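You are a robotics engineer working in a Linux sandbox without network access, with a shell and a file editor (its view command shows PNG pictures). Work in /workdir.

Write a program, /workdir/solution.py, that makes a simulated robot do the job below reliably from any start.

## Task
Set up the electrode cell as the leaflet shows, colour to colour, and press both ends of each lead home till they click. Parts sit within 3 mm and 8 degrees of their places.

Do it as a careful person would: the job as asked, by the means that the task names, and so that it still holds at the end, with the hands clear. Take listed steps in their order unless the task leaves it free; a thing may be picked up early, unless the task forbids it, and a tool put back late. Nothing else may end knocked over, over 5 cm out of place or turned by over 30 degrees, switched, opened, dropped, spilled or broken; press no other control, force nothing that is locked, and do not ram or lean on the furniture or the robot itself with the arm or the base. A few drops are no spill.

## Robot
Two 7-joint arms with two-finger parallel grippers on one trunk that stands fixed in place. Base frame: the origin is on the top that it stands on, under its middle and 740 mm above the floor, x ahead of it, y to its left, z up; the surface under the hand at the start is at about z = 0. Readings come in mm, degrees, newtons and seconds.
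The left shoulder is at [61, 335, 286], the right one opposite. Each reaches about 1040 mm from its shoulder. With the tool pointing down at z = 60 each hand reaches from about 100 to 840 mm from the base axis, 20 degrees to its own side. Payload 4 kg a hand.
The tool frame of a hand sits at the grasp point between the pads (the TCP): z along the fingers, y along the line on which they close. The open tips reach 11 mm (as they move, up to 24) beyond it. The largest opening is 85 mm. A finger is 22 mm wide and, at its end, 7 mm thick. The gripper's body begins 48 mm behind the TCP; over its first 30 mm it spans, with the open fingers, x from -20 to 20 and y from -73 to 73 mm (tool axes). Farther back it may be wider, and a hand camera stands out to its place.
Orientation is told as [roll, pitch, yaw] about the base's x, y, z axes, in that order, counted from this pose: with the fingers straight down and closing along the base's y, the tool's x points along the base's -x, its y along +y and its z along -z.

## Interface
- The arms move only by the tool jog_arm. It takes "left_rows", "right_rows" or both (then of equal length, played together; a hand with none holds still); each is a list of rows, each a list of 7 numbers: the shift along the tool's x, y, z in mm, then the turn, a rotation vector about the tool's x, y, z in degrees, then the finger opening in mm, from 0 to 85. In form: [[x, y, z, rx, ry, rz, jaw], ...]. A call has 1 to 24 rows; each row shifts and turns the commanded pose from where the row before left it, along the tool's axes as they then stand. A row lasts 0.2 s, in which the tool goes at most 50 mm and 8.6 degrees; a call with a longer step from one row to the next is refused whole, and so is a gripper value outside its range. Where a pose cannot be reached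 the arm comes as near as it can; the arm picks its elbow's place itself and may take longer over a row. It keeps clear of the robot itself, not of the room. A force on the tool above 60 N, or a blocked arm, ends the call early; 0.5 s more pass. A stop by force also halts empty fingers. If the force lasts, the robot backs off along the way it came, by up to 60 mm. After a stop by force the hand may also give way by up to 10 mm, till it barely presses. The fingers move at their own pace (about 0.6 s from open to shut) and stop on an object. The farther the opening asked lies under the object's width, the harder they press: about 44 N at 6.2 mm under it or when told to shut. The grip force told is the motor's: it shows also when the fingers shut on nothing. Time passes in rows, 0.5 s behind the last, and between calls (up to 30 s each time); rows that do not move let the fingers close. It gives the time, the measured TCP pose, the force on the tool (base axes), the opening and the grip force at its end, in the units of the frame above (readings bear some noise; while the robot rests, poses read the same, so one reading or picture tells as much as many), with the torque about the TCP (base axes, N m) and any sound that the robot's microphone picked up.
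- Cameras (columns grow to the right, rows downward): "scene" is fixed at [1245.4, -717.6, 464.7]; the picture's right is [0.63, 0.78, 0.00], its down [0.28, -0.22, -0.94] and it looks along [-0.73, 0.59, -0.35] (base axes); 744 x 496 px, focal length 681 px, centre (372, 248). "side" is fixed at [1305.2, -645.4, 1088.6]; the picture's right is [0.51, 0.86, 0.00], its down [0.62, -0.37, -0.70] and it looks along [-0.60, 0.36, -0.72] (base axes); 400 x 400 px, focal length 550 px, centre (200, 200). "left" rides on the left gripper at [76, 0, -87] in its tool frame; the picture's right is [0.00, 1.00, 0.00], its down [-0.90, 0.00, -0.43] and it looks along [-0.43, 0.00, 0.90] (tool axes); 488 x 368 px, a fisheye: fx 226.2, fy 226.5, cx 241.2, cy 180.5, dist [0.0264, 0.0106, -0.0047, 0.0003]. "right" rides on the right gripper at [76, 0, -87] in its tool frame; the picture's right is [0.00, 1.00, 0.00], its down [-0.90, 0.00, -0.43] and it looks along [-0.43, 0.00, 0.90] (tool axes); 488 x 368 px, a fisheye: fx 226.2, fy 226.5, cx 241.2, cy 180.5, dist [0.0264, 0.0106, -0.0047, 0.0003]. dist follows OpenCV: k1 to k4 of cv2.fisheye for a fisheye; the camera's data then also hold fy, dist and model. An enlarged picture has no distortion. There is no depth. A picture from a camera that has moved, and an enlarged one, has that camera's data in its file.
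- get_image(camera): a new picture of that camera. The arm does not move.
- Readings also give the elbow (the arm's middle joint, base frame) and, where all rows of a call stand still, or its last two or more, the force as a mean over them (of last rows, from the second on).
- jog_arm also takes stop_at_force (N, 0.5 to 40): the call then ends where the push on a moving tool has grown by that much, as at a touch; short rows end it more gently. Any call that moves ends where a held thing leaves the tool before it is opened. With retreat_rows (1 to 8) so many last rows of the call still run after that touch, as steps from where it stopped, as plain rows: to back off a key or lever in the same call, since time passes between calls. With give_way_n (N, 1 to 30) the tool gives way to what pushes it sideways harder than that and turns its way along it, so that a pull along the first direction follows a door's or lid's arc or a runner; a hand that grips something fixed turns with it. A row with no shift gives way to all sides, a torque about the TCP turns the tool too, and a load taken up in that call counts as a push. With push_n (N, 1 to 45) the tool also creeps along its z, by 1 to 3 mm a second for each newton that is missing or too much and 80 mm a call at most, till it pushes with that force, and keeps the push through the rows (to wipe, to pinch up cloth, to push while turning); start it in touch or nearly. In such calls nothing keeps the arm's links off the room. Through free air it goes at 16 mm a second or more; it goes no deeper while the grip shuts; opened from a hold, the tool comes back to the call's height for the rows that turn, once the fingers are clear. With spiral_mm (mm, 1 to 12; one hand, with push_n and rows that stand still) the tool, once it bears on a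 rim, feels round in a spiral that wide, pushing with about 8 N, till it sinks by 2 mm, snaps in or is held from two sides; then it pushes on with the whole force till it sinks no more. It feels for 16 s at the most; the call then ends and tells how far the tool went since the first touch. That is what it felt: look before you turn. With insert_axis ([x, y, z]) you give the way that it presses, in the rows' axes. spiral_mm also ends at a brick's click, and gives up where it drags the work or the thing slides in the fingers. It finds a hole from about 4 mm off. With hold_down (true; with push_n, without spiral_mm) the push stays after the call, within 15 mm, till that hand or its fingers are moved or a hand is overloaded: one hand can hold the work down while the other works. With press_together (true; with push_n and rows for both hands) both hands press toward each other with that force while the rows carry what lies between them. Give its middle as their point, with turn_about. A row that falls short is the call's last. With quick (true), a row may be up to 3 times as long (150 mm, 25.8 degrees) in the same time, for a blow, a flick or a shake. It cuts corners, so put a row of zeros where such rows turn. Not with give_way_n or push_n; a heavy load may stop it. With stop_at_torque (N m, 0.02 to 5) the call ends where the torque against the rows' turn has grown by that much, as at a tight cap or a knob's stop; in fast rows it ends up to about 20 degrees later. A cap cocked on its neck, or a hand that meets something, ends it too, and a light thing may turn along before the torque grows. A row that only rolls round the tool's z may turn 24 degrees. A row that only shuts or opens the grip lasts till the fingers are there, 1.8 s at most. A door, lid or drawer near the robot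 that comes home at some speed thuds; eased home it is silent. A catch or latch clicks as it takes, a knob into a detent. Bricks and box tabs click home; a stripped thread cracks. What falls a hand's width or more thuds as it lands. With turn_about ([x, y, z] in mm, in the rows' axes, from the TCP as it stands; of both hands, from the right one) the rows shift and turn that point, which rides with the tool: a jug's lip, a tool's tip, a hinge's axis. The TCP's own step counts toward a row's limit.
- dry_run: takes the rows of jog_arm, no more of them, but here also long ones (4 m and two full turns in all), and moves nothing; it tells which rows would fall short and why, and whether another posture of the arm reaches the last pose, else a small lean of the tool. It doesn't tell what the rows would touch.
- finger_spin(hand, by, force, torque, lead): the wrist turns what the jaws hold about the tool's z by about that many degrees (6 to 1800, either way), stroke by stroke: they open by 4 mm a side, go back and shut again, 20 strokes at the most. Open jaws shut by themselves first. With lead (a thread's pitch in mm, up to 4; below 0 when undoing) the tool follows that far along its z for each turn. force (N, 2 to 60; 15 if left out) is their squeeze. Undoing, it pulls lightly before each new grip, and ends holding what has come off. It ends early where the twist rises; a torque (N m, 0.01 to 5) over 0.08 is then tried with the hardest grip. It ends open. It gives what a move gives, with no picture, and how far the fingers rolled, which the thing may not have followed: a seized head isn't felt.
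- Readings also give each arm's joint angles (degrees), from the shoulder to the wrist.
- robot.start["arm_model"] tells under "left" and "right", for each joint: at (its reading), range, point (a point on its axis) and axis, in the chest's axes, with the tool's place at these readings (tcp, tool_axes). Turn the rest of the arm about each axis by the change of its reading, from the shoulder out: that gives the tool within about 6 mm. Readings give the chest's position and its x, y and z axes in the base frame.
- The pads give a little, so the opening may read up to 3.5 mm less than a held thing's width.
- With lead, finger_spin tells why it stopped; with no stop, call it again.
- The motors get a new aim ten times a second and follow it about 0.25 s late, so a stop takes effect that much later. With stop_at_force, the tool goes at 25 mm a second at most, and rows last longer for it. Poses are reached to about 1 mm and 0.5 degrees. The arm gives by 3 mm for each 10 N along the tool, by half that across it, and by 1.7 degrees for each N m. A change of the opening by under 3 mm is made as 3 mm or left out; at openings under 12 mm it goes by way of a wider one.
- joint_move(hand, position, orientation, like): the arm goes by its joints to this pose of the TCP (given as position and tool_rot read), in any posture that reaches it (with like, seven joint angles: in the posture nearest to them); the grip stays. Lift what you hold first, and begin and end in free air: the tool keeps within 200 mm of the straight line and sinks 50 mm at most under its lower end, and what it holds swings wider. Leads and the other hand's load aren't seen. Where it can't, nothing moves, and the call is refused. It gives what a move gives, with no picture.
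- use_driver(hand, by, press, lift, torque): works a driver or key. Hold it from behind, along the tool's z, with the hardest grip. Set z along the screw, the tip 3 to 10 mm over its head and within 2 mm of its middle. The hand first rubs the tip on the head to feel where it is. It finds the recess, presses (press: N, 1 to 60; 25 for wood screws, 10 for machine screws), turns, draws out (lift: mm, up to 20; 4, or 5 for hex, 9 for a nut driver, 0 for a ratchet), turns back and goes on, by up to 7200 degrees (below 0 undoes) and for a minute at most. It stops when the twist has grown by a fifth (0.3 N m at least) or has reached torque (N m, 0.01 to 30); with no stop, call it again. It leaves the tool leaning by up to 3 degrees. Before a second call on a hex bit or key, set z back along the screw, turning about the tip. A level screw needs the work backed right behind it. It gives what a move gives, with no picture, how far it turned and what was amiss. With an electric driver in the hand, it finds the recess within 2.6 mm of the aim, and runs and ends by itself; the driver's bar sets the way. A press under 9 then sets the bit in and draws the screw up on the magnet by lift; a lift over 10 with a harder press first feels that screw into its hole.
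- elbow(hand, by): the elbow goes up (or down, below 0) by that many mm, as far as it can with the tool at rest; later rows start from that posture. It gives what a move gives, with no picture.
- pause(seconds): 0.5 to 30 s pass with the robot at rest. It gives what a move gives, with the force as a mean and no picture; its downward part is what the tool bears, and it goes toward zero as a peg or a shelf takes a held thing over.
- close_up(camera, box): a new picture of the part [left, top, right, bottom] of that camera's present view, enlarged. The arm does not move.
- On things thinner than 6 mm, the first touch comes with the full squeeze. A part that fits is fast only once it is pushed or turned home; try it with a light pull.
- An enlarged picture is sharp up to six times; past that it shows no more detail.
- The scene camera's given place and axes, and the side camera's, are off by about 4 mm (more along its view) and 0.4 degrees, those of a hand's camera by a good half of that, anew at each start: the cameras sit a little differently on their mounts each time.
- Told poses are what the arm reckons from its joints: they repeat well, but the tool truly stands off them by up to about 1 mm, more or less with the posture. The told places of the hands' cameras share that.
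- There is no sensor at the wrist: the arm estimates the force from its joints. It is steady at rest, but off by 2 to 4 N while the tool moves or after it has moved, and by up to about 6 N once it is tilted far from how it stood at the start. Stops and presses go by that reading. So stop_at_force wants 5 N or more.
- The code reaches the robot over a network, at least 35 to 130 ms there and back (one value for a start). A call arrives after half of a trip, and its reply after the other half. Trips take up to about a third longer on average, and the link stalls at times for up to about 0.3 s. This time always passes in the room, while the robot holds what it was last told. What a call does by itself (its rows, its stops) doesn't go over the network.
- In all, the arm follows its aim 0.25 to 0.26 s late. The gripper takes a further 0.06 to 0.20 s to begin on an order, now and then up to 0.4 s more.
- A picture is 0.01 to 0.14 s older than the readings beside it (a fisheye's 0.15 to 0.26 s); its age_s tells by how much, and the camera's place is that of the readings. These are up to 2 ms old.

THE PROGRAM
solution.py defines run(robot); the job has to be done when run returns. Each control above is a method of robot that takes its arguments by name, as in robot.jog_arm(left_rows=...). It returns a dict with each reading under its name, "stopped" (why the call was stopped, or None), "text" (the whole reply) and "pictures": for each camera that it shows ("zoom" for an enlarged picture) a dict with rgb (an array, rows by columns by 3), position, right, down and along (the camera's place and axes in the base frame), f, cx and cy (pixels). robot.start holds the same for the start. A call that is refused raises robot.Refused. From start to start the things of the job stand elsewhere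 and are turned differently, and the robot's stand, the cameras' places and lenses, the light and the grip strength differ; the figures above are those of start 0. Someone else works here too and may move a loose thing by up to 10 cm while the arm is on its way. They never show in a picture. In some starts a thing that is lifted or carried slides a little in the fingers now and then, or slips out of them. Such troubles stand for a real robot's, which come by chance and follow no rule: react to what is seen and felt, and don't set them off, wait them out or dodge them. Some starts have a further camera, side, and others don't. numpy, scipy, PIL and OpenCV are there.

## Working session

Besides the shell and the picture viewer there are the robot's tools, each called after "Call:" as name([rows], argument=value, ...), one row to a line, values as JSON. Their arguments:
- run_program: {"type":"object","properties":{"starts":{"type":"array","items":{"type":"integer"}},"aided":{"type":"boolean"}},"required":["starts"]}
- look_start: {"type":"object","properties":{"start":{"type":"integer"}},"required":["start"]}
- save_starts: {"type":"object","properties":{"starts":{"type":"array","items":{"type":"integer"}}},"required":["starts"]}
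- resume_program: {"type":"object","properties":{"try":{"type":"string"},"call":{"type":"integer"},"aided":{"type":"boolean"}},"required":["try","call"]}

Start 0 reads:
clock: 0.0
left_position: [535.4, 90.2, 285.5]
left_tool_rot: [0.0, 0.0, 0.0]
left_force: [0.0, 0.0, 0.0]
left_torque: [0.0, 0.0, 0.0]
left_opening: 85.2
left_grasp_force: 0.1
left_joint angles: [11.0, 35.1, -30.4, 66.1, 17.1, 83.0, 141.2]
left_elbow: [296.0, 290.9, 632.0]
right_position: [406.2, -362.0, 341.9]
right_tool_rot: [0.0, -0.1, 0.0]
right_force: [0.0, 0.0, 0.0]
right_torque: [0.0, 0.0, 0.0]
right_opening: 85.2
right_grasp_force: 0.0
right_joint angles: [111.3, -36.6, 75.0, 96.2, 35.3, 93.7, 142.9]
right_elbow: [159.0, -555.8, 627.1]
chest position: [0.0, 0.0, 285.8]
chest axes: [[1.0, 0.0004, 0.0], [-0.0004, 1.0, 0.0], [0.0, 0.0, 1.0]]
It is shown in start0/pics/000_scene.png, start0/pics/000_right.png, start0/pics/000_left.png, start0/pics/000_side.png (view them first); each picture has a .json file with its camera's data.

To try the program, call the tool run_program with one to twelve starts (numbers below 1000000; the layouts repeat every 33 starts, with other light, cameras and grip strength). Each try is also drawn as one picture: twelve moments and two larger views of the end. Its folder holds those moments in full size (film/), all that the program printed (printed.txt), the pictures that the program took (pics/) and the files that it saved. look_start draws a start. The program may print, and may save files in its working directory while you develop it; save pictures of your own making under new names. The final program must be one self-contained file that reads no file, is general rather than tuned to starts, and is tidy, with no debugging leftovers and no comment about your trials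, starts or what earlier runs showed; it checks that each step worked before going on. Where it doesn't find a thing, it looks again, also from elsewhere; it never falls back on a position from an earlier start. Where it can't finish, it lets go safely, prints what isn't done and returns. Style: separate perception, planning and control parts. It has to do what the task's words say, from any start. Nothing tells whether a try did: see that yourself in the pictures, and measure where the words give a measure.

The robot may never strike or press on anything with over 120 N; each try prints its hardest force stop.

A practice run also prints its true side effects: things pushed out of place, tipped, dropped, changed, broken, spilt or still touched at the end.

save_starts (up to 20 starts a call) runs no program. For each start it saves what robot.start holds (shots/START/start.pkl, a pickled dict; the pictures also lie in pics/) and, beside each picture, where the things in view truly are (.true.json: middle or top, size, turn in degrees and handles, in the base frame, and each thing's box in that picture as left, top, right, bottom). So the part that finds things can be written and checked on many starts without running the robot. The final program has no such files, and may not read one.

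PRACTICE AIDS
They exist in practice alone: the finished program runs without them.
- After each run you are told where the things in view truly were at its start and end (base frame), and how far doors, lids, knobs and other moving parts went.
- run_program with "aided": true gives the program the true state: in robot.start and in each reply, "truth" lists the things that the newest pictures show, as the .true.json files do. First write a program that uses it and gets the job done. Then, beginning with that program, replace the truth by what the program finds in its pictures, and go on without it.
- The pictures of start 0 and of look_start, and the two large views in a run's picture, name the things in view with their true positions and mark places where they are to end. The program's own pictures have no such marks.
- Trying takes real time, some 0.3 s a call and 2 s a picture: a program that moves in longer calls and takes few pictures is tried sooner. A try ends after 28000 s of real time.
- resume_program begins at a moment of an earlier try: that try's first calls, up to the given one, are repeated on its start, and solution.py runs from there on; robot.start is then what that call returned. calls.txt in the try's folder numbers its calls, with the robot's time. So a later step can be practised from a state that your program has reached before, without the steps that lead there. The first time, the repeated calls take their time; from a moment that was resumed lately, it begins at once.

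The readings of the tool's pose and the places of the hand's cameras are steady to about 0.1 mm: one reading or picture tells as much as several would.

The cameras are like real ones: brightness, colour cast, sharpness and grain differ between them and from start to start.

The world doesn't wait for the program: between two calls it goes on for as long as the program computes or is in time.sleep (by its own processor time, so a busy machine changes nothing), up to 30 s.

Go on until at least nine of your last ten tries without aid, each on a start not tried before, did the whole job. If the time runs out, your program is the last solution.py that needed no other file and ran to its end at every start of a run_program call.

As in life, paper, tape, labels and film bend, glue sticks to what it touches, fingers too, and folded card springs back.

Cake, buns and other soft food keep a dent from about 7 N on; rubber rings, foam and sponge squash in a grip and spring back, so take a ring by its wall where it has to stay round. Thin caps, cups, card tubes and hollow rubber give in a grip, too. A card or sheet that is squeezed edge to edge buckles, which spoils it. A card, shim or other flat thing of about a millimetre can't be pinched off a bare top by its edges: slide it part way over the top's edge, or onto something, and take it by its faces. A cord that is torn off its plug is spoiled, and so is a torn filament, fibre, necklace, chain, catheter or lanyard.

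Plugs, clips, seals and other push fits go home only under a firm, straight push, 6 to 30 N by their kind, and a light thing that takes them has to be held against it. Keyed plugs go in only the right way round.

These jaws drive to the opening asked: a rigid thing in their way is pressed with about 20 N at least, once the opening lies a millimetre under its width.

```bash
cd /workdir; ls -laR . | head -50; for f in start0/pics/*.json; do echo $f; cat $f; echo; done; nproc; python3 -V
```

```text
.:
total 16
drwxr-xr-x  4 agent agent 4096 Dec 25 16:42 .
drwxr-xr-x 22 root  root  4096 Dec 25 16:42 ..
drwxr-xr-x  2 agent agent 4096 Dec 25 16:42 pics
drwxr-xr-x  3 agent agent 4096 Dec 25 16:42 start0

./pics:
total 8
drwxr-xr-x 2 agent agent 4096 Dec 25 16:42 .
drwxr-xr-x 4 agent agent 4096 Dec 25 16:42 ..

./start0:
total 12
drwxr-xr-x 3 agent agent 4096 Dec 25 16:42 .
drwxr-xr-x 4 agent agent 4096 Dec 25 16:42 ..
drwxr-xr-x 2 agent agent 4096 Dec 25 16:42 pics

./start0/pics:
total 1316
drwxr-xr-x 2 agent agent   4096 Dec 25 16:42 .
drwxr-xr-x 3 agent agent   4096 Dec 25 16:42 ..
-rw-r--r-- 1 agent agent    264 Jan  1  1970 000_left.json
-rw-r--r-- 1 agent agent 252287 Jan  1  1970 000_left.png
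-rw-r--r-- 1 agent agent    266 Jan  1  1970 000_right.json
-rw-r--r-- 1 agent agent 250379 Jan  1  1970 000_right.png
-rw-r--r-- 1 agent agent    195 Jan  1  1970 000_scene.json
-rw-r--r-- 1 agent agent 535437 Jan  1  1970 000_scene.png
-rw-r--r-- 1 agent agent    197 Jan  1  1970 000_side.json
-rw-r--r-- 1 agent agent 276681 Jan  1  1970 000_side.png
start0/pics/000_left.json
{"position": [459.4, 90.0, 372.5], "right": [-0.001, 1.0, -0.0005], "down": [0.9024, 0.0011, 0.4308], "along": [0.4308, -0.0, -0.9024], "f": 226.2, "cx": 241.2, "cy": 180.5, "fy": 226.5, "dist": [0.0264, 0.0106, -0.0047, 0.0003], "model": "fisheye", "age_s": 0.24}
start0/pics/000_right.json
{"position": [330.1, -362.9, 428.2], "right": [0.0002, 1.0, 0.0001], "down": [0.9018, -0.0003, 0.4323], "along": [0.4323, 0.0, -0.9018], "f": 226.2, "cx": 241.2, "cy": 180.5, "fy": 226.5, "dist": [0.0264, 0.0106, -0.0047, 0.0003], "model": "fisheye", "age_s": 0.208}
start0/pics/000_scene.json
{"position": [1245.4, -717.6, 464.7], "right": [0.6262, 0.7796, 0.0], "down": [0.2752, -0.2211, -0.9356], "along": [-0.7294, 0.5859, -0.353], "f": 681.4, "cx": 372.0, "cy": 248.0, "age_s": 0.099}
start0/pics/000_side.json
{"position": [1305.2, -645.4, 1088.6], "right": [0.5116, 0.8592, 0.0], "down": [0.6166, -0.3671, -0.6965], "along": [-0.5984, 0.3563, -0.7176], "f": 549.5, "cx": 200.0, "cy": 200.0, "age_s": 0.106}
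2
Python 3.13.15
```

View /workdir/start0/pics/000_scene.png

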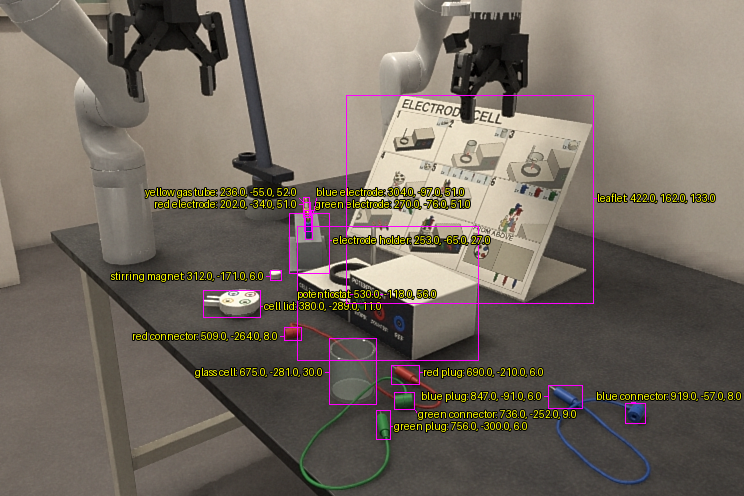

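View /workdir/start0/pics/000_right.png

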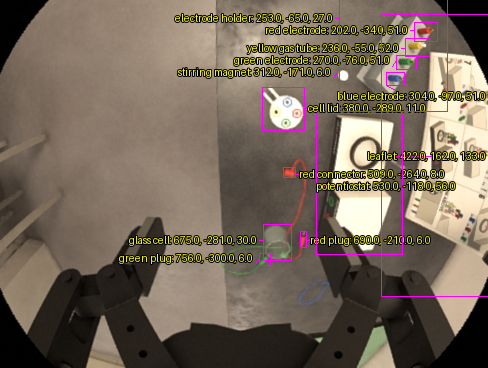

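View /workdir/start0/pics/000_left.png

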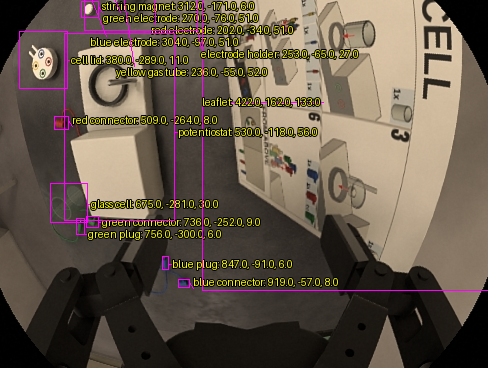

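View /workdir/start0/pics/000_side.png

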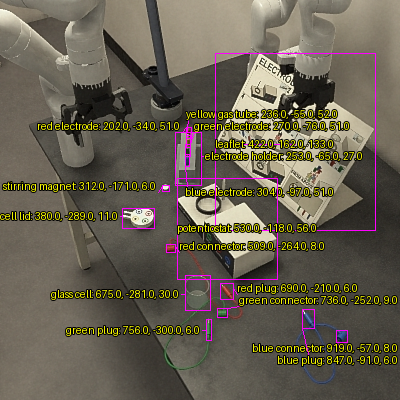

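Call:
save_starts(starts=[0,1,2,3,4,5,6,7,8,9,10,11,12,13,14,15,16,17,18,19])

```text
shots/0: start.pkl, pics/000_scene.true.json, pics/000_right.true.json, pics/000_left.true.json, pics/000_side.true.json
shots/1: start.pkl, pics/000_scene.true.json, pics/000_right.true.json, pics/000_left.true.json, pics/000_side.true.json
shots/2: start.pkl, pics/000_scene.true.json, pics/000_right.true.json, pics/000_left.true.json, pics/000_side.true.json
shots/3: start.pkl, pics/000_scene.true.json, pics/000_right.true.json, pics/000_left.true.json, pics/000_side.true.json
shots/4: start.pkl, pics/000_scene.true.json, pics/000_right.true.json, pics/000_left.true.json, pics/000_side.true.json
shots/5: start.pkl, pics/000_scene.true.json, pics/000_right.true.json, pics/000_left.true.json, pics/000_side.true.json
shots/6: start.pkl, pics/000_scene.true.json, pics/000_right.true.json, pics/000_left.true.json, pics/000_side.true.json
shots/7: start.pkl, pics/000_scene.true.json, pics/000_right.true.json, pics/000_left.true.json, pics/000_side.true.json
shots/8: start.pkl, pics/000_scene.true.json, pics/000_right.true.json, pics/000_left.true.json, pics/000_side.true.json
shots/9: start.pkl, pics/000_scene.true.json, pics/000_right.true.json, pics/000_left.true.json, pics/000_side.true.json
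shots/10: start.pkl, pics/000_scene.true.json, pics/000_right.true.json, pics/000_left.true.json, pics/000_side.true.json
shots/11: start.pkl, pics/000_scene.true.json, pics/000_right.true.json, pics/000_left.true.json, pics/000_side.true.json
shots/12: start.pkl, pics/000_scene.true.json, pics/000_right.true.json, pics/000_left.true.json, pics/000_side.true.json
shots/13: start.pkl, pics/000_scene.true.json, pics/000_right.true.json, pics/000_left.true.json, pics/000_side.true.json
shots/14: start.pkl, pics/000_scene.true.json, pics/000_right.true.json, pics/000_left.true.json, pics/000_side.true.json
shots/15: start.pkl, pics/000_scene.true.json, pics/000_right.true.json, pics/000_left.true.json, pics/000_side.true.json
shots/16: start.pkl, pics/000_scene.true.json, pics/000_right.true.json, pics/000_left.true.json, pics/000_side.true.json
shots/17: start.pkl, pics/000_scene.true.json, pics/000_right.true.json, pics/000_left.true.json, pics/000_side.true.json
shots/18: start.pkl, pics/000_scene.true.json, pics/000_right.true.json, pics/000_left.true.json, pics/000_side.true.json
shots/19: start.pkl, pics/000_scene.true.json, pics/000_right.true.json, pics/000_left.true.json, pics/000_side.true.json
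```

```bash
cd /workdir; cat > solution.py <<'EOF'
from PIL import Image
def run(robot):
    print({k:(v if k not in('pictures',) else list(v)) for k,v in robot.start.items()})
    for i,box in enumerate([[340,90,600,310],[370,100,490,180],[440,110,590,200],[350,140,470,240],[420,160,570,260],[420,200,560,310],[290,240,480,365],[195,260,300,330],[270,185,350,285],[320,330,440,445],[540,375,660,490]]):
        r=robot.close_up(camera='scene',box=box)
        Image.fromarray(r['pictures']['zoom']['rgb']).save(f'z{i}.png')
        print(r['text'])
EOF
```

```text
(no output)
```

Call:
run_program(starts=[0], aided=true)

```text
start 0: the program ran to its end; ended at 4 s after 11 calls; force stops 0; side effects: none; picture: runs/002_start0/film.png
truly, at the start (base frame, mm): glass cell middle [675.0, -281.0, 30.0], turned 177.0 degrees; stirring magnet middle [312.0, -171.0, 6.0], turned -155.0 degrees; cell lid middle [380.0, -289.0, 11.0], turned 134.0 degrees; green electrode middle [270.0, -76.0, 51.0], turned -32.0 degrees; red electrode middle [202.0, -34.0, 51.0], turned -32.0 degrees; blue electrode middle [304.0, -97.0, 51.0], turned -32.0 degrees; yellow gas tube middle [236.0, -55.0, 52.0], turned -32.0 degrees; green connector middle [736.0, -252.0, 9.0], turned 146.0 degrees; green plug middle [756.0, -300.0, 6.0], turned -123.0 degrees; red connector middle [509.0, -264.0, 8.0], turned 164.0 degrees; red plug middle [690.0, -210.0, 6.0], turned -94.0 degrees; blue connector middle [919.0, -57.0, 8.0], turned -164.0 degrees; blue plug middle [847.0, -91.0, 6.0], turned 88.0 degrees; leaflet middle [422.0, 162.0, 133.0], turned 5.0 degrees; potentiostat middle [530.0, -118.0, 56.0], turned 0.0 degrees; electrode holder middle [253.0, -65.0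, 27.0], turned -32.0 degrees
truly, at the end (base frame, mm): glass cell middle [675.0, -281.0, 30.0], turned 177.0 degrees; stirring magnet middle [312.0, -171.0, 6.0], turned -155.0 degrees; cell lid middle [380.0, -289.0, 11.0], turned 134.0 degrees; green electrode middle [270.0, -76.0, 51.0], turned -32.0 degrees; red electrode middle [202.0, -34.0, 51.0], turned -32.0 degrees; blue electrode middle [304.0, -97.0, 51.0], turned -32.0 degrees; yellow gas tube middle [236.0, -55.0, 52.0], turned -32.0 degrees; green connector middle [736.0, -252.0, 9.0], turned 146.0 degrees; green plug middle [756.0, -300.0, 6.0], turned -123.0 degrees; red connector middle [509.0, -264.0, 8.0], turned 164.0 degrees; red plug middle [690.0, -210.0, 6.0], turned -94.0 degrees; blue connector middle [919.0, -57.0, 8.0], turned -164.0 degrees; blue plug middle [847.0, -91.0, 6.0], turned 88.0 degrees; leaflet middle [422.0, 162.0, 133.0], turned 5.0 degrees; potentiostat middle [530.0, -118.0, 56.0], turned 0.0 degrees; electrode holder middle [253.0, -65.0, 27.0], turned -32.0 degrees
.0, 'tilt': 90, 'foot_top_z': [0.0, 12.0]}, {'name': 'leaflet', 'centre': [422.0, 162.0, 133.0], 'size': [420.0, 193.0, 265.0], 'yaw': 5.0, 'tilt': 0, 'foot_top_z': [0.0, 265.0]}, {'name': 'potentiostat', 'centre': [530.0, -118.0, 56.0], 'size': [280.0, 120.0, 111.0], 'yaw': 0.0, 'tilt': 0, 'foot_top_z': [0.0, 111.0]}, {'name': 'electrode holder', 'centre': [253.0, -65.0, 27.0], 'size': [176.0, 70.0, 54.0], 'yaw': -32.0, 'tilt': 0, 'foot_top_z': [0.0, 54.0]}], 'pictures': ['scene', 'right', 'left', 'side'], 'arm_model': {'left': {'at': [10.98, 35.13, -30.41, 66.12, 17.05, 82.98, 141.22], 'range': [[-175.0, 175.0], [-126.0, 126.0], [-175.0, 175.0], [2.0, 145.0], [-175.0, 175.0], [-117.0, 117.0], [-175.0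, 175.0]], 'point': [[60.0, 330.0, -128.3], [61.0, 335.3, 0.0], [181.1, 318.5, 172.1], [296.3, 290.5, 346.0], [453.9, 156.1, 322.3], [535.8, 90.1, 309.3], [535.6, 90.0, 141.8]], 'axis': [[0.0, 0.0, -1.0], [0.1904, 0.9817, 0.0], [0.5649, -0.1096, 0.8178], [0.5706, 0.7678, -0.2913], [0.7737, -0.6215, -0.1227], [0.6263, 0.7796, -0.0003], [-0.0006, 0.0001, -1.0]], 'slides': [False, False, False, False, False, False, False], 'tcp': [535.5, 90.0, -0.2], 'tool_axes': [[-1.0, -0.0001, 0.0006], [-0.0001, 1.0, 0.0001], [-0.0006, 0.0001, -1.0]]}, 'right': {'at': [111.27, -36.62, 75.01, 96.23, 35.27, 93.71, 142.89], 'range': [[-175.0, 175.0], [-126.0, 126.0], [-175.0, 175.0], [2.0, 145.0], [-175.0, 175.0], [-117.0, 117.0], [-175.0, 175.0]], 'point': [[60.0, -330.0, -128.3], [65.0, -328.0, 0.0], [116.5, -442.7, 168.9], [158.7, -555.6, 341.4], [321.4, -426.3, 358.9], [405.6, -362.5, 365.9], [405.7, -362.2, 198.5]], 'axis': [[0.0, 0.0, 1.0], [-0.9319, -0.3628, 0.0], [-0.2164, 0.5558, -0.8027], [-0.5223, 0.6287, 0.5762], [-0.7965, -0.601, -0.0662], [-0.6023, 0.7983, -0.0001], [-0.0012, -0.0008, 1.0]], 'slides': [False, False, False, False, False, False, False], 'tcp': [405.9, -362.1, 56.4], 'tool_axes': [[-1.0, 0.0012, -0.0012], [0.0012, 1.0, 0.0008], [0.0012, 0.0008, -1.0]]}}}
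2.25 times; it has an f, cx and cy of its own
6.20 times; it has an f, cx and cy of its own
4.96 times; it has an f, cx and cy of its own
4.96 times; it has an f, cx and cy of its own
4.96 times; it has an f, cx and cy of its own
4.51 times; it has an f, cx and cy of its own
3.92 times; it has an f, cx and cy of its own
7.09 times; it has an f, cx and cy of its own
4.96 times; it has an f, cx and cy of its own
4.31 times; it has an f, cx and cy of its own
4.31 times; it has an f, cx and cy of its own
```

```bash
cd /workdir; ls -R runs | head -60; cat runs/002_start0/printed.txt | head -c 5000; cat shots/0/pics/000_scene.true.json
```

```text
runs:
002_start0

runs/002_start0:
calls.txt
film
film.png
pics
printed.txt
solution.py
z0.png
z1.png
z10.png
z2.png
z3.png
z4.png
z5.png
z6.png
z7.png
z8.png
z9.png

runs/002_start0/film:
00_0s.png
01_0s.png
02_0s.png
03_0s.png
04_0s.png
05_0s.png
06_4s.png
07_4s.png
08_4s.png
09_4s.png
10_4s.png
11_4s.png

runs/002_start0/pics:
000_left.json
000_left.png
000_right.json
000_right.png
000_scene.json
000_scene.png
000_side.json
000_side.png
001_zoom.json
001_zoom.png
002_zoom.json
002_zoom.png
003_zoom.json
003_zoom.png
004_zoom.json
004_zoom.png
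005_zoom.json
005_zoom.png
006_zoom.json
006_zoom.png
007_zoom.json
007_zoom.png
008_zoom.json
{'stopped': None, 'text': 'clock: 0.0\nleft_position: [535.4, 90.2, 285.5]\nleft_tool_rot: [0.0, 0.0, 0.0]\nleft_force: [0.0, 0.0, 0.0]\nleft_torque: [0.0, 0.0, 0.0]\nleft_opening: 85.2\nleft_grasp_force: 0.1\nleft_joint angles: [11.0, 35.1, -30.4, 66.1, 17.1, 83.0, 141.2]\nleft_elbow: [296.0, 290.9, 632.0]\nright_position: [406.2, -362.0, 341.9]\nright_tool_rot: [0.0, -0.1, 0.0]\nright_force: [0.0, 0.0, 0.0]\nright_torque: [0.0, 0.0, 0.0]\nright_opening: 85.2\nright_grasp_force: 0.0\nright_joint angles: [111.3, -36.6, 75.0, 96.2, 35.3, 93.7, 142.9]\nright_elbow: [159.0, -555.8, 627.1]\nchest position: [0.0, 0.0, 285.8]\nchest axes: [[1.0, 0.0004, 0.0], [-0.0004, 1.0, 0.0], [0.0, 0.0, 1.0]]', 'clock': 0.0, 'left_position': [535.4, 90.2, 285.5], 'left_tool_rot': [0.0, 0.0, 0.0], 'left_force': [0.0, 0.0, 0.0], 'left_torque': [0.0, 0.0, 0.0], 'left_opening': 85.2, 'left_grasp_force': 0.1, 'left_joint angles': [11.0, 35.1, -30.4, 66.1, 17.1, 83.0, 141.2], 'left_elbow': [296.0, 290.9, 632.0], 'right_position': [406.2, -362.0, 341.9], 'right_tool_rot': [0.0, -0.1, 0.0], 'right_force': [0.0, 0.0, 0.0], 'right_torque': [0.0, 0.0, 0.0], 'right_opening': 85.2, 'right_grasp_force': 0.0, 'right_joint angles': [111.3, -36.6, 75.0, 96.2, 35.3, 93.7, 142.9], 'right_elbow': [159.0, -555.8, 627.1], 'chest position': [0.0, 0.0, 285.8], 'chest axes': [[1.0, 0.0004, 0.0], [-0.0004, 1.0, 0.0], [0.0, 0.0, 1.0]], 'truth': [{'name': 'glass cell', 'centre': [675.0, -281.0, 30.0], 'size': [56.0, 56.0, 60.0], 'yaw': 177.0, 'tilt': 0, 'foot_top_z': [0.0, 60.0]}, {'name': 'stirring magnet', 'centre': [312.0, -171.0, 6.0], 'size': [19.0, 19.0, 11.0], 'yaw': -155.0, 'tilt': 0, 'foot_top_z': [0.0, 11.0]}, {'name':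 'cell lid', 'centre': [380.0, -289.0, 11.0], 'size': [60.0, 84.0, 22.0], 'yaw': 134.0, 'tilt': 0, 'foot_top_z': [0.0, 22.0]}, {'name': 'green electrode', 'centre': [270.0, -76.0, 51.0], 'size': [12.0, 12.0, 82.0], 'yaw': -32.0, 'tilt': 0, 'foot_top_z': [10.0, 92.0]}, {'name': 'red electrode', 'centre': [202.0, -34.0, 51.0], 'size': [12.0, 12.0, 82.0], 'yaw': -32.0, 'tilt': 0, 'foot_top_z': [10.0, 92.0]}, {'name': 'blue electrode', 'centre': [304.0, -97.0, 51.0], 'size': [12.0, 12.0, 82.0], 'yaw': -32.0, 'tilt': 0, 'foot_top_z': [10.0, 92.0]}, {'name': 'yellow gas tube', 'centre': [236.0, -55.0, 52.0], 'size': [12.0, 12.0, 84.0], 'yaw': -32.0, 'tilt': 0, 'foot_top_z': [10.0, 94.0]}, {'name': 'green connector', 'centre': [736.0, -252.0, 9.0], 'size': [22.0, 15.0, 21.0], 'yaw': 146.0, 'tilt': 84, 'foot_top_z': [0.0, 17.0]}, {'name': 'green plug', 'centre': [756.0, -300.0, 6.0], 'size': [12.0, 12.0, 51.0], 'yaw': -123.0, 'tilt': 90, 'foot_top_z': [0.0, 12.0]}, {'name': 'red connector', 'centre': [509.0, -264.0, 8.0], 'size': [22.0, 15.0, 21.0], 'yaw': 164.0, 'tilt': 90, 'foot_top_z': [0.0, 16.0]}, {'name': 'red plug', 'centre': [690.0, -210.0, 6.0], 'size': [12.0, 12.0, 51.0], 'yaw': -94.0, 'tilt': 90, 'foot_top_z': [0.0, 12.0]}, {'name': 'blue connector', 'centre': [919.0, -57.0, 8.0], 'size': [22.0, 15.0, 21.0], 'yaw': -164.0, 'tilt': 90, 'foot_top_z': [0.0, 16.0]}, {'name': 'blue plug', 'centre': [847.0, -91.0, 6.0], 'size': [12.0, 12.0, 51.0], 'yaw': 88.0, 'tilt': 90, 'foot_top_z': [0.0, 12.0]}, {'name': 'leaflet', 'centre': [422.0, 162.0, 133.0], 'size': [420.0, 193.0, 265.0], 'yaw': 5.0, 'tilt': 0, 'foot_top_z': [0.0, 265.0]}, {'name': 'potentiostat', 'centre': [530.0, -118.0, 56.0], 'size': [280.0, 120.0, 111.0], 'yaw': 0.0, 'tilt': 0, 'foot_top_z': [0.0, 111.0]}, {'name':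 'electrode holder', 'centre': [253.0, -65.0, 27.0], 'size': [176.0, 70.0, 54.0], 'yaw': -32.0, 'tilt': 0, 'foot_top_z': [0.0, 54.0]}], 'pictures': ['scene', 'right', 'left', 'side'], 'arm_model': {'left': {'at': [10.98, 35.13, -30.41, 66.12, 17.05, 82.98, 141.22], 'range': [[-175.0, 175.0], [-126.0, 126.0], [-175.0, 175.0], [2.0, 145.0], [-175.0, 175.0], [-117.0, 117.0], [-175.0, 175.0]], 'point': [[60.0, 330.0, -128.3], [61.0, 335.3, 0.0], [181.1, 318.5, 172.1], [296.3, 290.5, 346.0], [453.9, 156.1, 322.3], [535.8, 90.1, 309.3], [535.6, 90.0, 141.8]], 'axis': [[0.0, 0.0, -1.0], [0.1904, 0.9817, 0.0], [0.5649, -0.1096, 0.8178], [0.5706, 0.7678, -0.2913], [0.7737, -0.6215, -0.1227], [0.6263, 0.7796, -0.0003], [-0.0006, 0.0001, -1.0]], 'slides': [False, False, False, False, False, False, False], 'tcp': [535.5, 90.0, -0.2], 'tool_axes': [[-1.0, -0.0001, 0.0006], [-0.0001, 1.0, 0.0001], [-0.0006, 0.0001, -1.0]]}, 'right': {'at': [111.27, -36.62, 75.01, 96.23, 35.27, 93.71, 142.89], 'range': [[-175.0, 175.0], [-126.0, 126.0], [-175.0, 175.0], [2.0, 145.0], [-175.0, 175.0], [-117.0, 117.0], [-175.0, 175.0]], 'point': [[60.0, -330.0, -128.3], [65.0, -328.0, 0.0], [116.5, -442.7, 168.9], [158.7, -555.6, 341.4], [321.4, -426.3, 358.9], [405.6, -362.5, 365.9], [405.7, -362.2, 198.5]], 'axis': [[0.0, 0.0, 1.0], [-0.9319, -0.3628, 0.0], [-0.2164, 0.5558, -0.8027], [-0.5223, 0.6287, 0.5762], [-0.7965, -0.601, -0.0662], [-0.6023, 0.7983, -0.0001], [-0.0012, -0.0008, 1.0]{"time_s": 0.0, "things": [{"name": "glass cell", "centre": [675.0, -281.0, 30.0], "size": [56.0, 56.0, 60.0], "yaw": 177.0, "tilt": 0, "foot_top_z": [0.0, 60.0], "box": [329, 338, 376, 404]}, {"name": "stirring magnet", "centre": [312.0, -171.0, 6.0], "size": [19.0, 19.0, 11.0], "yaw": -155.0, "tilt": 0, "foot_top_z":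 [0.0, 11.0], "box": [270, 270, 281, 280]}, {"name": "cell lid", "centre": [380.0, -289.0, 11.0], "size": [60.0, 84.0, 22.0], "yaw": 134.0, "tilt": 0, "foot_top_z": [0.0, 22.0], "box": [203, 290, 260, 317]}, {"name": "green electrode", "centre": [270.0, -76.0, 51.0], "size": [12.0, 12.0, 82.0], "yaw": -32.0, "tilt": 0, "foot_top_z": [10.0, 92.0], "box": [304, 210, 311, 231]}, {"name": "red electrode", "centre": [202.0, -34.0, 51.0], "size": [12.0, 12.0, 82.0], "yaw": -32.0, "tilt": 0, "foot_top_z": [10.0, 92.0], "box": [303, 197, 309, 217]}, {"name": "blue electrode", "centre": [304.0, -97.0, 51.0], "size": [12.0, 12.0, 82.0], "yaw": -32.0, "tilt": 0, "foot_top_z": [10.0, 92.0], "box": [305, 217, 312, 239]}, {"name": "yellow gas tube", "centre": [236.0, -55.0, 52.0], "size": [12.0, 12.0, 84.0], "yaw": -32.0, "tilt": 0, "foot_top_z": [10.0, 94.0], "box": [303, 202, 310, 215]}, {"name": "green connector", "centre": [736.0, -252.0, 9.0], "size": [22.0, 15.0, 21.0], "yaw": 146.0, "tilt": 84, "foot_top_z": [0.0, 17.0], "box": [394, 392, 414, 409]}, {"name": "green plug", "centre": [756.0, -300.0, 6.0], "size": [12.0, 12.0, 51.0], "yaw": -123.0, "tilt": 90, "foot_top_z": [0.0, 12.0], "box": [376, 410, 390, 439]}, {"name": "red connector", "centre": [509.0, -264.0, 8.0], "size": [22.0, 15.0, 21.0], "yaw": 164.0, "tilt": 90, "foot_top_z": [0.0, 16.0], "box": [284, 327, 301, 340]}, {"name": "red plug", "centre": [690.0, -210.0, 6.0], "size": [12.0, 12.0, 51.0], "yaw": -94.0, "tilt": 90, "foot_top_z": [0.0, 12.0], "box": [391, 365, 419, 384]}, {"name": "blue connector", "centre": [919.0, -57.0, 8.0], "size": [22.0, 15.0, 21.0], "yaw": -164.0, "tilt": 90, "foot_top_z": [0.0, 16.0], "box": [625, 403, 645, 423]}, {"name": "blue plug", "centre": [847.0, -91.0, 6.0], "size": [12.0, 12.0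, 51.0], "yaw": 88.0, "tilt": 90, "foot_top_z": [0.0, 12.0], "box": [548, 385, 582, 408]}, {"name": "leaflet", "centre": [422.0, 162.0, 133.0], "size": [420.0, 193.0, 265.0], "yaw": 5.0, "tilt": 0, "foot_top_z": [0.0, 265.0], "box": [346, 95, 593, 303]}, {"name": "potentiostat", "centre": [530.0, -118.0, 56.0], "size": [280.0, 120.0, 111.0], "yaw": 0.0, "tilt": 0, "foot_top_z": [0.0, 111.0], "box": [297, 226, 478, 360]}, {"name": "electrode holder", "centre": [253.0, -65.0, 27.0], "size": [176.0, 70.0, 54.0], "yaw": -32.0, "tilt": 0, "foot_top_z": [0.0, 54.0], "box": [289, 213, 329, 273]}]}
```

View /workdir/runs/002_start0/z0.png

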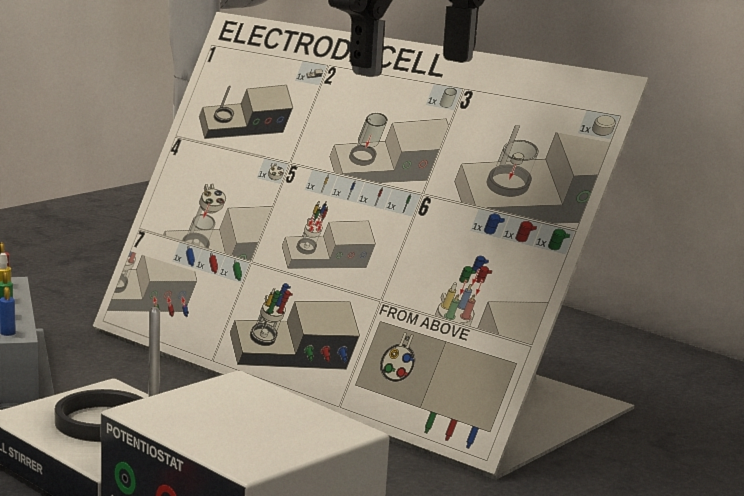

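```bash
cd /workdir/runs/002_start0; python3 -c "
from PIL import Image
def sheet(names,out):
    ims=[Image.open(n) for n in names]
    W=max(i.width for i in ims);H=max(i.height for i in ims)
    s=Image.new('RGB',(2*W,H*((len(ims)+1)//2)))
    for k,i in enumerate(ims): s.paste(i,((k%2)*W,(k//2)*H))
    s.save(out)
sheet(['z1.png','z2.png','z3.png','z4.png'],'/tmp/a.png')
sheet(['z5.png','z6.png','z7.png','z8.png'],'/tmp/b.png')
sheet(['z9.png','z10.png'],'/tmp/c.png')
"
```

```text
(no output)
```

View /tmp/a.png

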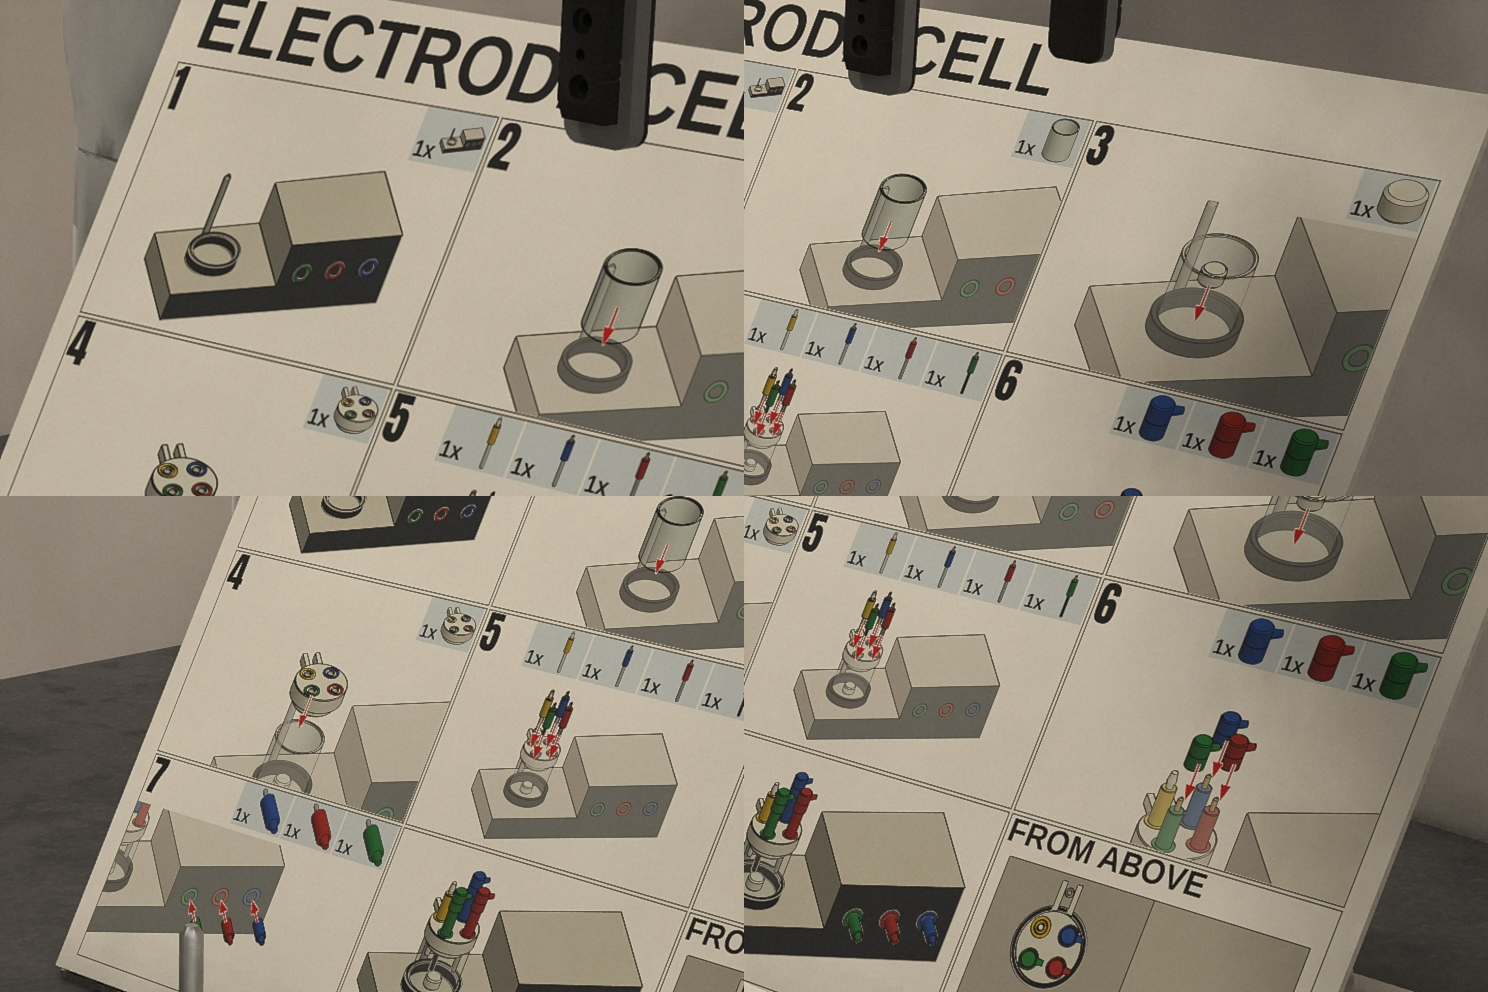

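View /tmp/b.png

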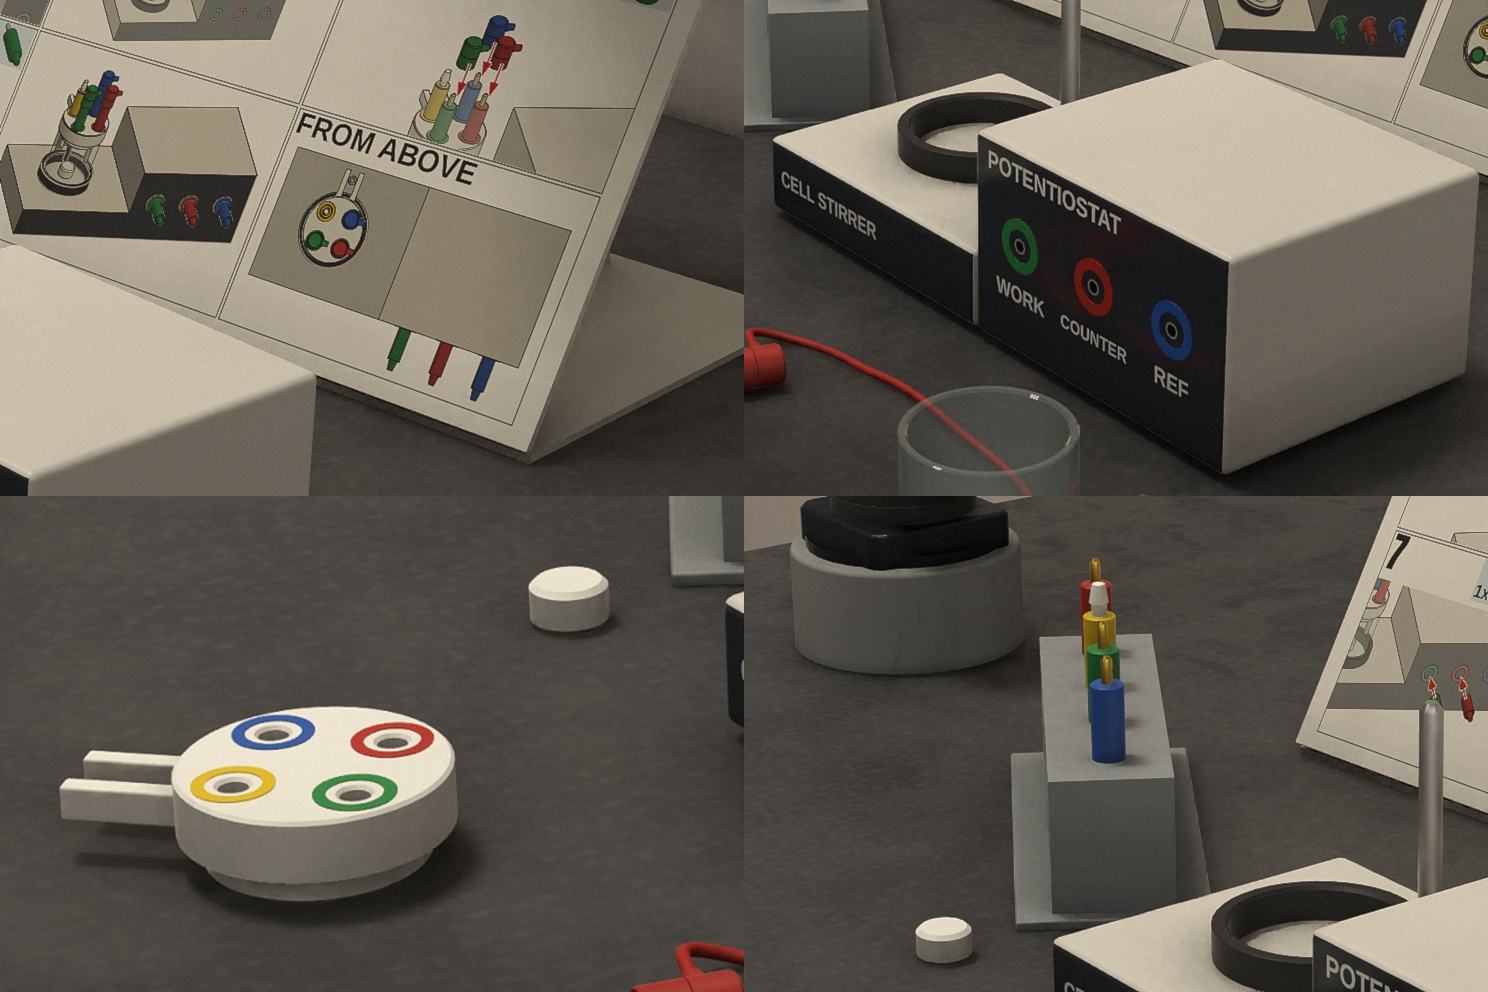

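View /tmp/c.png

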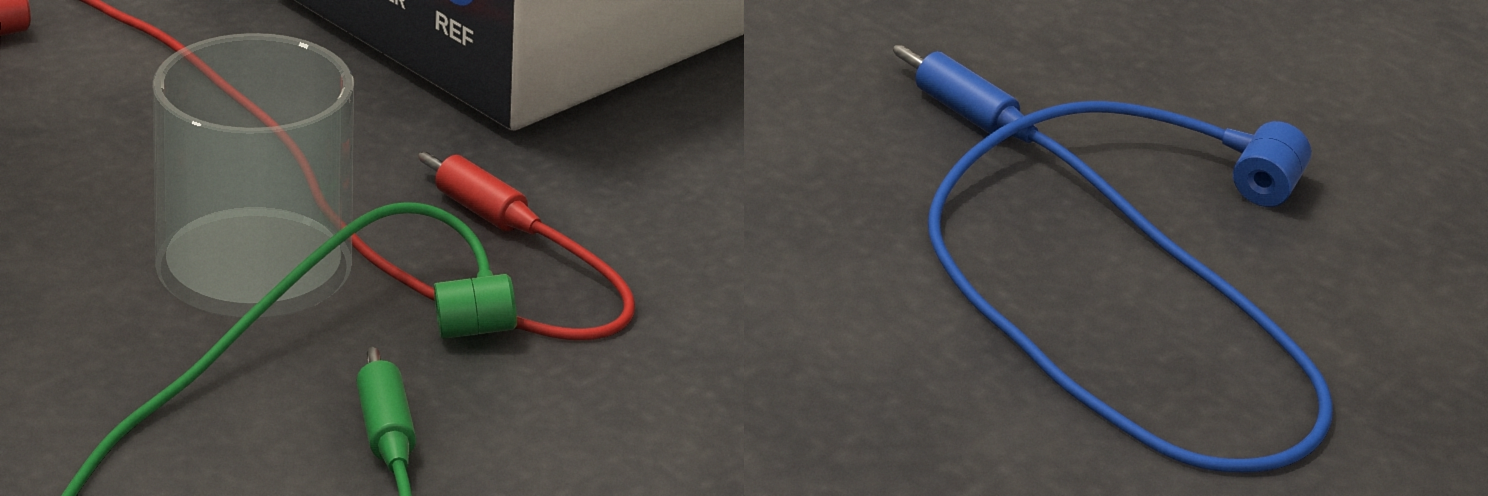

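```bash
cd /workdir; python3 -c "
from PIL import Image
for a in range(0,20,6):
    s=Image.new('RGB',(2*744,3*496))
    for k in range(6):
        if a+k<20: s.paste(Image.open(f'shots/{a+k}/pics/000_scene.png'),((k%2)*744,(k//2)*496))
    s.save(f'/tmp/s{a}.png')
import pickle
for i in range(20):
    d=pickle.load(open(f'shots/{i}/start.pkl','rb'))
    p=d['pictures']
    print(i,d['left_position'],d['right_position'],d['chest position'],list(p),p['scene']['position'],p['scene']['f'],p['scene']['rgb'].shape, p['left']['f'], d['left_joint angles'], d['right_joint angles'])
"; ls shots/1/pics
```

```text
0 [535.4, 90.2, 285.5] [406.2, -362.0, 341.9] [0.0, 0.0, 285.8] ['scene', 'right', 'left', 'side'] [1245.4 -717.6  464.7] 681.4 (496, 744, 3) 226.2 [11.0, 35.1, -30.4, 66.1, 17.1, 83.0, 141.2] [111.3, -36.6, 75.0, 96.2, 35.3, 93.7, 142.9]
1 [360.8, 105.6, 376.9] [463.3, -285.0, 349.8] [0.0, -0.0, 285.6] ['scene', 'right', 'left', 'side'] [1354.3 -526.   331.6] 624.8 (496, 744, 3) 226.2 [19.8, 9.5, -20.4, 83.9, 3.3, 87.3, 139.9] [-40.5, 30.1, -77.9, 82.5, 29.5, 90.5, 144.7]
2 [543.0, 15.9, 304.1] [364.4, -280.9, 352.8] [-0.0, 0.1, 285.9] ['scene', 'right', 'left', 'side'] [1126.  -871.4  412.7] 654.3 (496, 744, 3) 226.2 [25.6, 39.7, -17.6, 51.2, 11.1, 90.3, 140.8] [112.2, -27.7, 70.9, 100.1, 26.1, 89.6, 136.4]
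3 [455.7, 63.1, 377.2] [455.2, -442.9, 331.2] [-0.0, 0.1, 285.8] ['scene', 'right', 'left', 'side'] [1379.9 -635.   891.9] 681.4 (496, 744, 3) 226.2 [23.9, 23.8, -17.0, 64.4, 6.8, 92.6, 140.7] [30.1, 21.4, 66.8, 87.5, -19.7, 84.0, -142.6]
4 [459.2, 22.2, 366.7] [366.4, -278.8, 360.6] [0.1, -0.0, 285.8] ['scene', 'right', 'left', 'side'] [1150.8 -732.7  443.4] 648.0 (496, 744, 3) 226.2 [31.8, 27.4, -10.6, 60.0, 4.9, 92.9, 139.0] [113.2, -27.8, 70.9, 98.5, 26.2, 91.1, 136.0]
5 [541.2, 47.6, 325.5] [438.3, -321.6, 289.6] [0.1, -0.1, 285.8] ['scene', 'right', 'left', 'side'] [1137.8 -669.4  610. ] 604.5 (496, 744, 3) 226.2 [23.1, 36.5, -16.3, 53.0, 9.6, 91.6, 143.9] [-51.2, 40.3, -92.6, 95.9, 40.4, 87.1, 135.4]
6 [452.0, 85.8, 316.0] [456.4, -295.4, 305.8] [-0.0, -0.0, 285.8] ['scene', 'right', 'left', 'side'] [1351.5 -711.6  328.6] 667.7 (496, 744, 3) 226.2 [18.2, 22.7, -20.8, 77.9, 8.0, 80.8, 141.1] [-44.6, 36.9, -86.2, 90.4, 36.9, 87.4, 137.5]
7 [452.0, 84.4, 274.8] [467.4, -277.0, 326.8] [-0.0, 0.1, 285.8] ['scene', 'right', 'left', 'side'] [  32.7 -831.9  533.2] 681.4 (496, 744, 3) 226.2 [15.4, 24.7, -25.0, 83.4, 10.6, 74.1, 138.6] [-39.3, 33.4, -79.8, 85.1, 32.8, 88.5, 140.5]
8 [442.8, 315.3, 280.3] [373.7, -43.8, 326.3] [0.1, -0.0, 285.9] ['scene', 'right', 'left', 'side'] [  -9.1 1040.7 1013.2] 681.4 (496, 744, 3) 226.2 [-47.8, 29.1, -75.2, 96.4, 28.9, 77.3, 147.5] [34.3, 16.4, -10.9, 83.9, 3.1, 80.0, 134.8]
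9 [543.3, 22.6, 296.5] [384.7, -252.3, 359.3] [-0.1, 0.0, 285.7] ['scene', 'right', 'left', 'side'] [1183.4 -777.3  397.1] 627.1 (496, 744, 3) 226.2 [25.3, 39.0, -16.0, 53.9, 10.0, 88.2, 141.8] [123.1, -28.3, 77.1, 95.5, 27.6, 91.1, 132.9]
10 [365.1, 93.6, 345.8] [505.7, -430.9, 299.1] [-0.1, -0.0, 285.8] ['scene', 'right', 'left', 'side'] [1375.1 -660.8  400.8] 603.2 (496, 744, 3) 226.2 [24.9, 11.0, -15.8, 87.5, 3.0, 81.9, 139.1] [25.0, 28.8, 61.4, 83.4, -25.2, 82.5, -143.3]
11 [453.5, 299.8, 355.9] [453.4, -77.8, 325.5] [-0.1, -0.0, 285.9] ['scene', 'right', 'left', 'side'] [1247.7  737.9  356.2] 681.4 (496, 744, 3) 226.2 [-44.8, 28.4, -79.1, 83.4, 27.9, 90.5, 147.5] [21.0, 22.9, -18.0, 75.4, 6.9, 82.7, 141.5]
12 [459.9, 9.9, 359.7] [406.8, -360.6, 300.4] [0.1, -0.1, 285.7] ['scene', 'right', 'left', 'side'] [1085.3 -904.9  544.2] 657.7 (496, 744, 3) 226.2 [49.6, 28.4, 20.9, 60.3, -9.7, 92.8, 148.5] [112.9, -40.3, 76.3, 102.4, 39.0, 89.1, 138.7]
13 [364.4, 92.9, 361.9] [490.4, -390.8, 346.0] [-0.0, 0.2, 285.9] ['scene', 'right', 'left', 'side'] [  65.  -804.7  495.1] 662.5 (496, 744, 3) 226.2 [25.5, 10.7, -15.2, 84.8, 2.8, 84.8, 139.3] [31.2, 23.0, 60.6, 80.8, -20.2, 87.5, -152.1]
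14 [455.6, 65.5, 377.1] [450.0, -437.1, 358.2] [-0.0, -0.0, 285.6] ['scene', 'right', 'left', 'side'] [1147.8 -762.7  635.4] 675.9 (496, 744, 3) 226.2 [24.5, 23.6, -15.6, 64.7, 6.2, 92.5, 141.3] [27.9, 17.5, 60.4, 84.2, -15.1, 87.1, -147.9]
15 [456.1, 53.8, 376.9] [299.9, -728.8, 271.8] [0.1, -0.0, 285.8] ['scene', 'right', 'left', 'side'] [1064.2 -801.9  813.7] 592.3 (496, 744, 3) 226.2 [23.5, 25.1, -19.9, 62.9, 8.4, 93.3, 138.8] [-74.1, 24.9, -22.7, 83.4, 9.7, 73.7, -129.4]
16 [542.5, -31.0, 296.6] [405.2, -447.4, 274.6] [0.0, 0.0, 285.7] ['scene', 'right', 'left', 'side'] [1005.3 -870.   504.4] 675.4 (496, 744, 3) 226.2 [33.4, 43.8, -9.2, 43.8, 6.3, 92.8, 140.2] [11.2, 10.7, 36.2, 102.7, -6.7, 68.8, -153.0]
17 [456.1, 59.8, 377.1] [471.3, -270.6, 307.2] [-0.1, 0.0, 285.6] ['scene', 'right', 'left', 'side'] [1074.5 -730.9  616.2] 606.8 (496, 744, 3) 226.2 [25.4, 24.0, -15.0, 63.9, 6.1, 92.8, 141.1] [-37.1, 32.6, -75.1, 87.2, 31.6, 84.4, 141.2]
18 [365.8, 87.2, 339.3] [455.2, -297.4, 351.6] [0.2, 0.1, 285.8] ['scene', 'right', 'left', 'side'] [1298.5 -711.5  347.2] 681.4 (496, 744, 3) 226.2 [24.9, 11.9, -16.8, 87.7, 3.4, 80.9, 138.1] [-44.3, 30.3, -81.2, 83.7, 29.9, 90.9, 145.1]
19 [458.1, 41.4, 362.6] [451.8, -302.2, 300.3] [0.0, -0.1, 285.8] ['scene', 'right', 'left', 'side'] [1179.8 -606.5  659. ] 535.6 (496, 744, 3) 226.2 [30.9, 25.3, -8.5, 64.0, 3.6, 90.9, 141.4] [-46.4, 38.0, -88.0, 92.1, 38.0, 87.1, 136.7]
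000_left.json
000_left.png
000_left.true.json
000_right.json
000_right.png
000_right.true.json
000_scene.json
000_scene.png
000_scene.true.json
000_side.json
000_side.png
000_side.true.json
```

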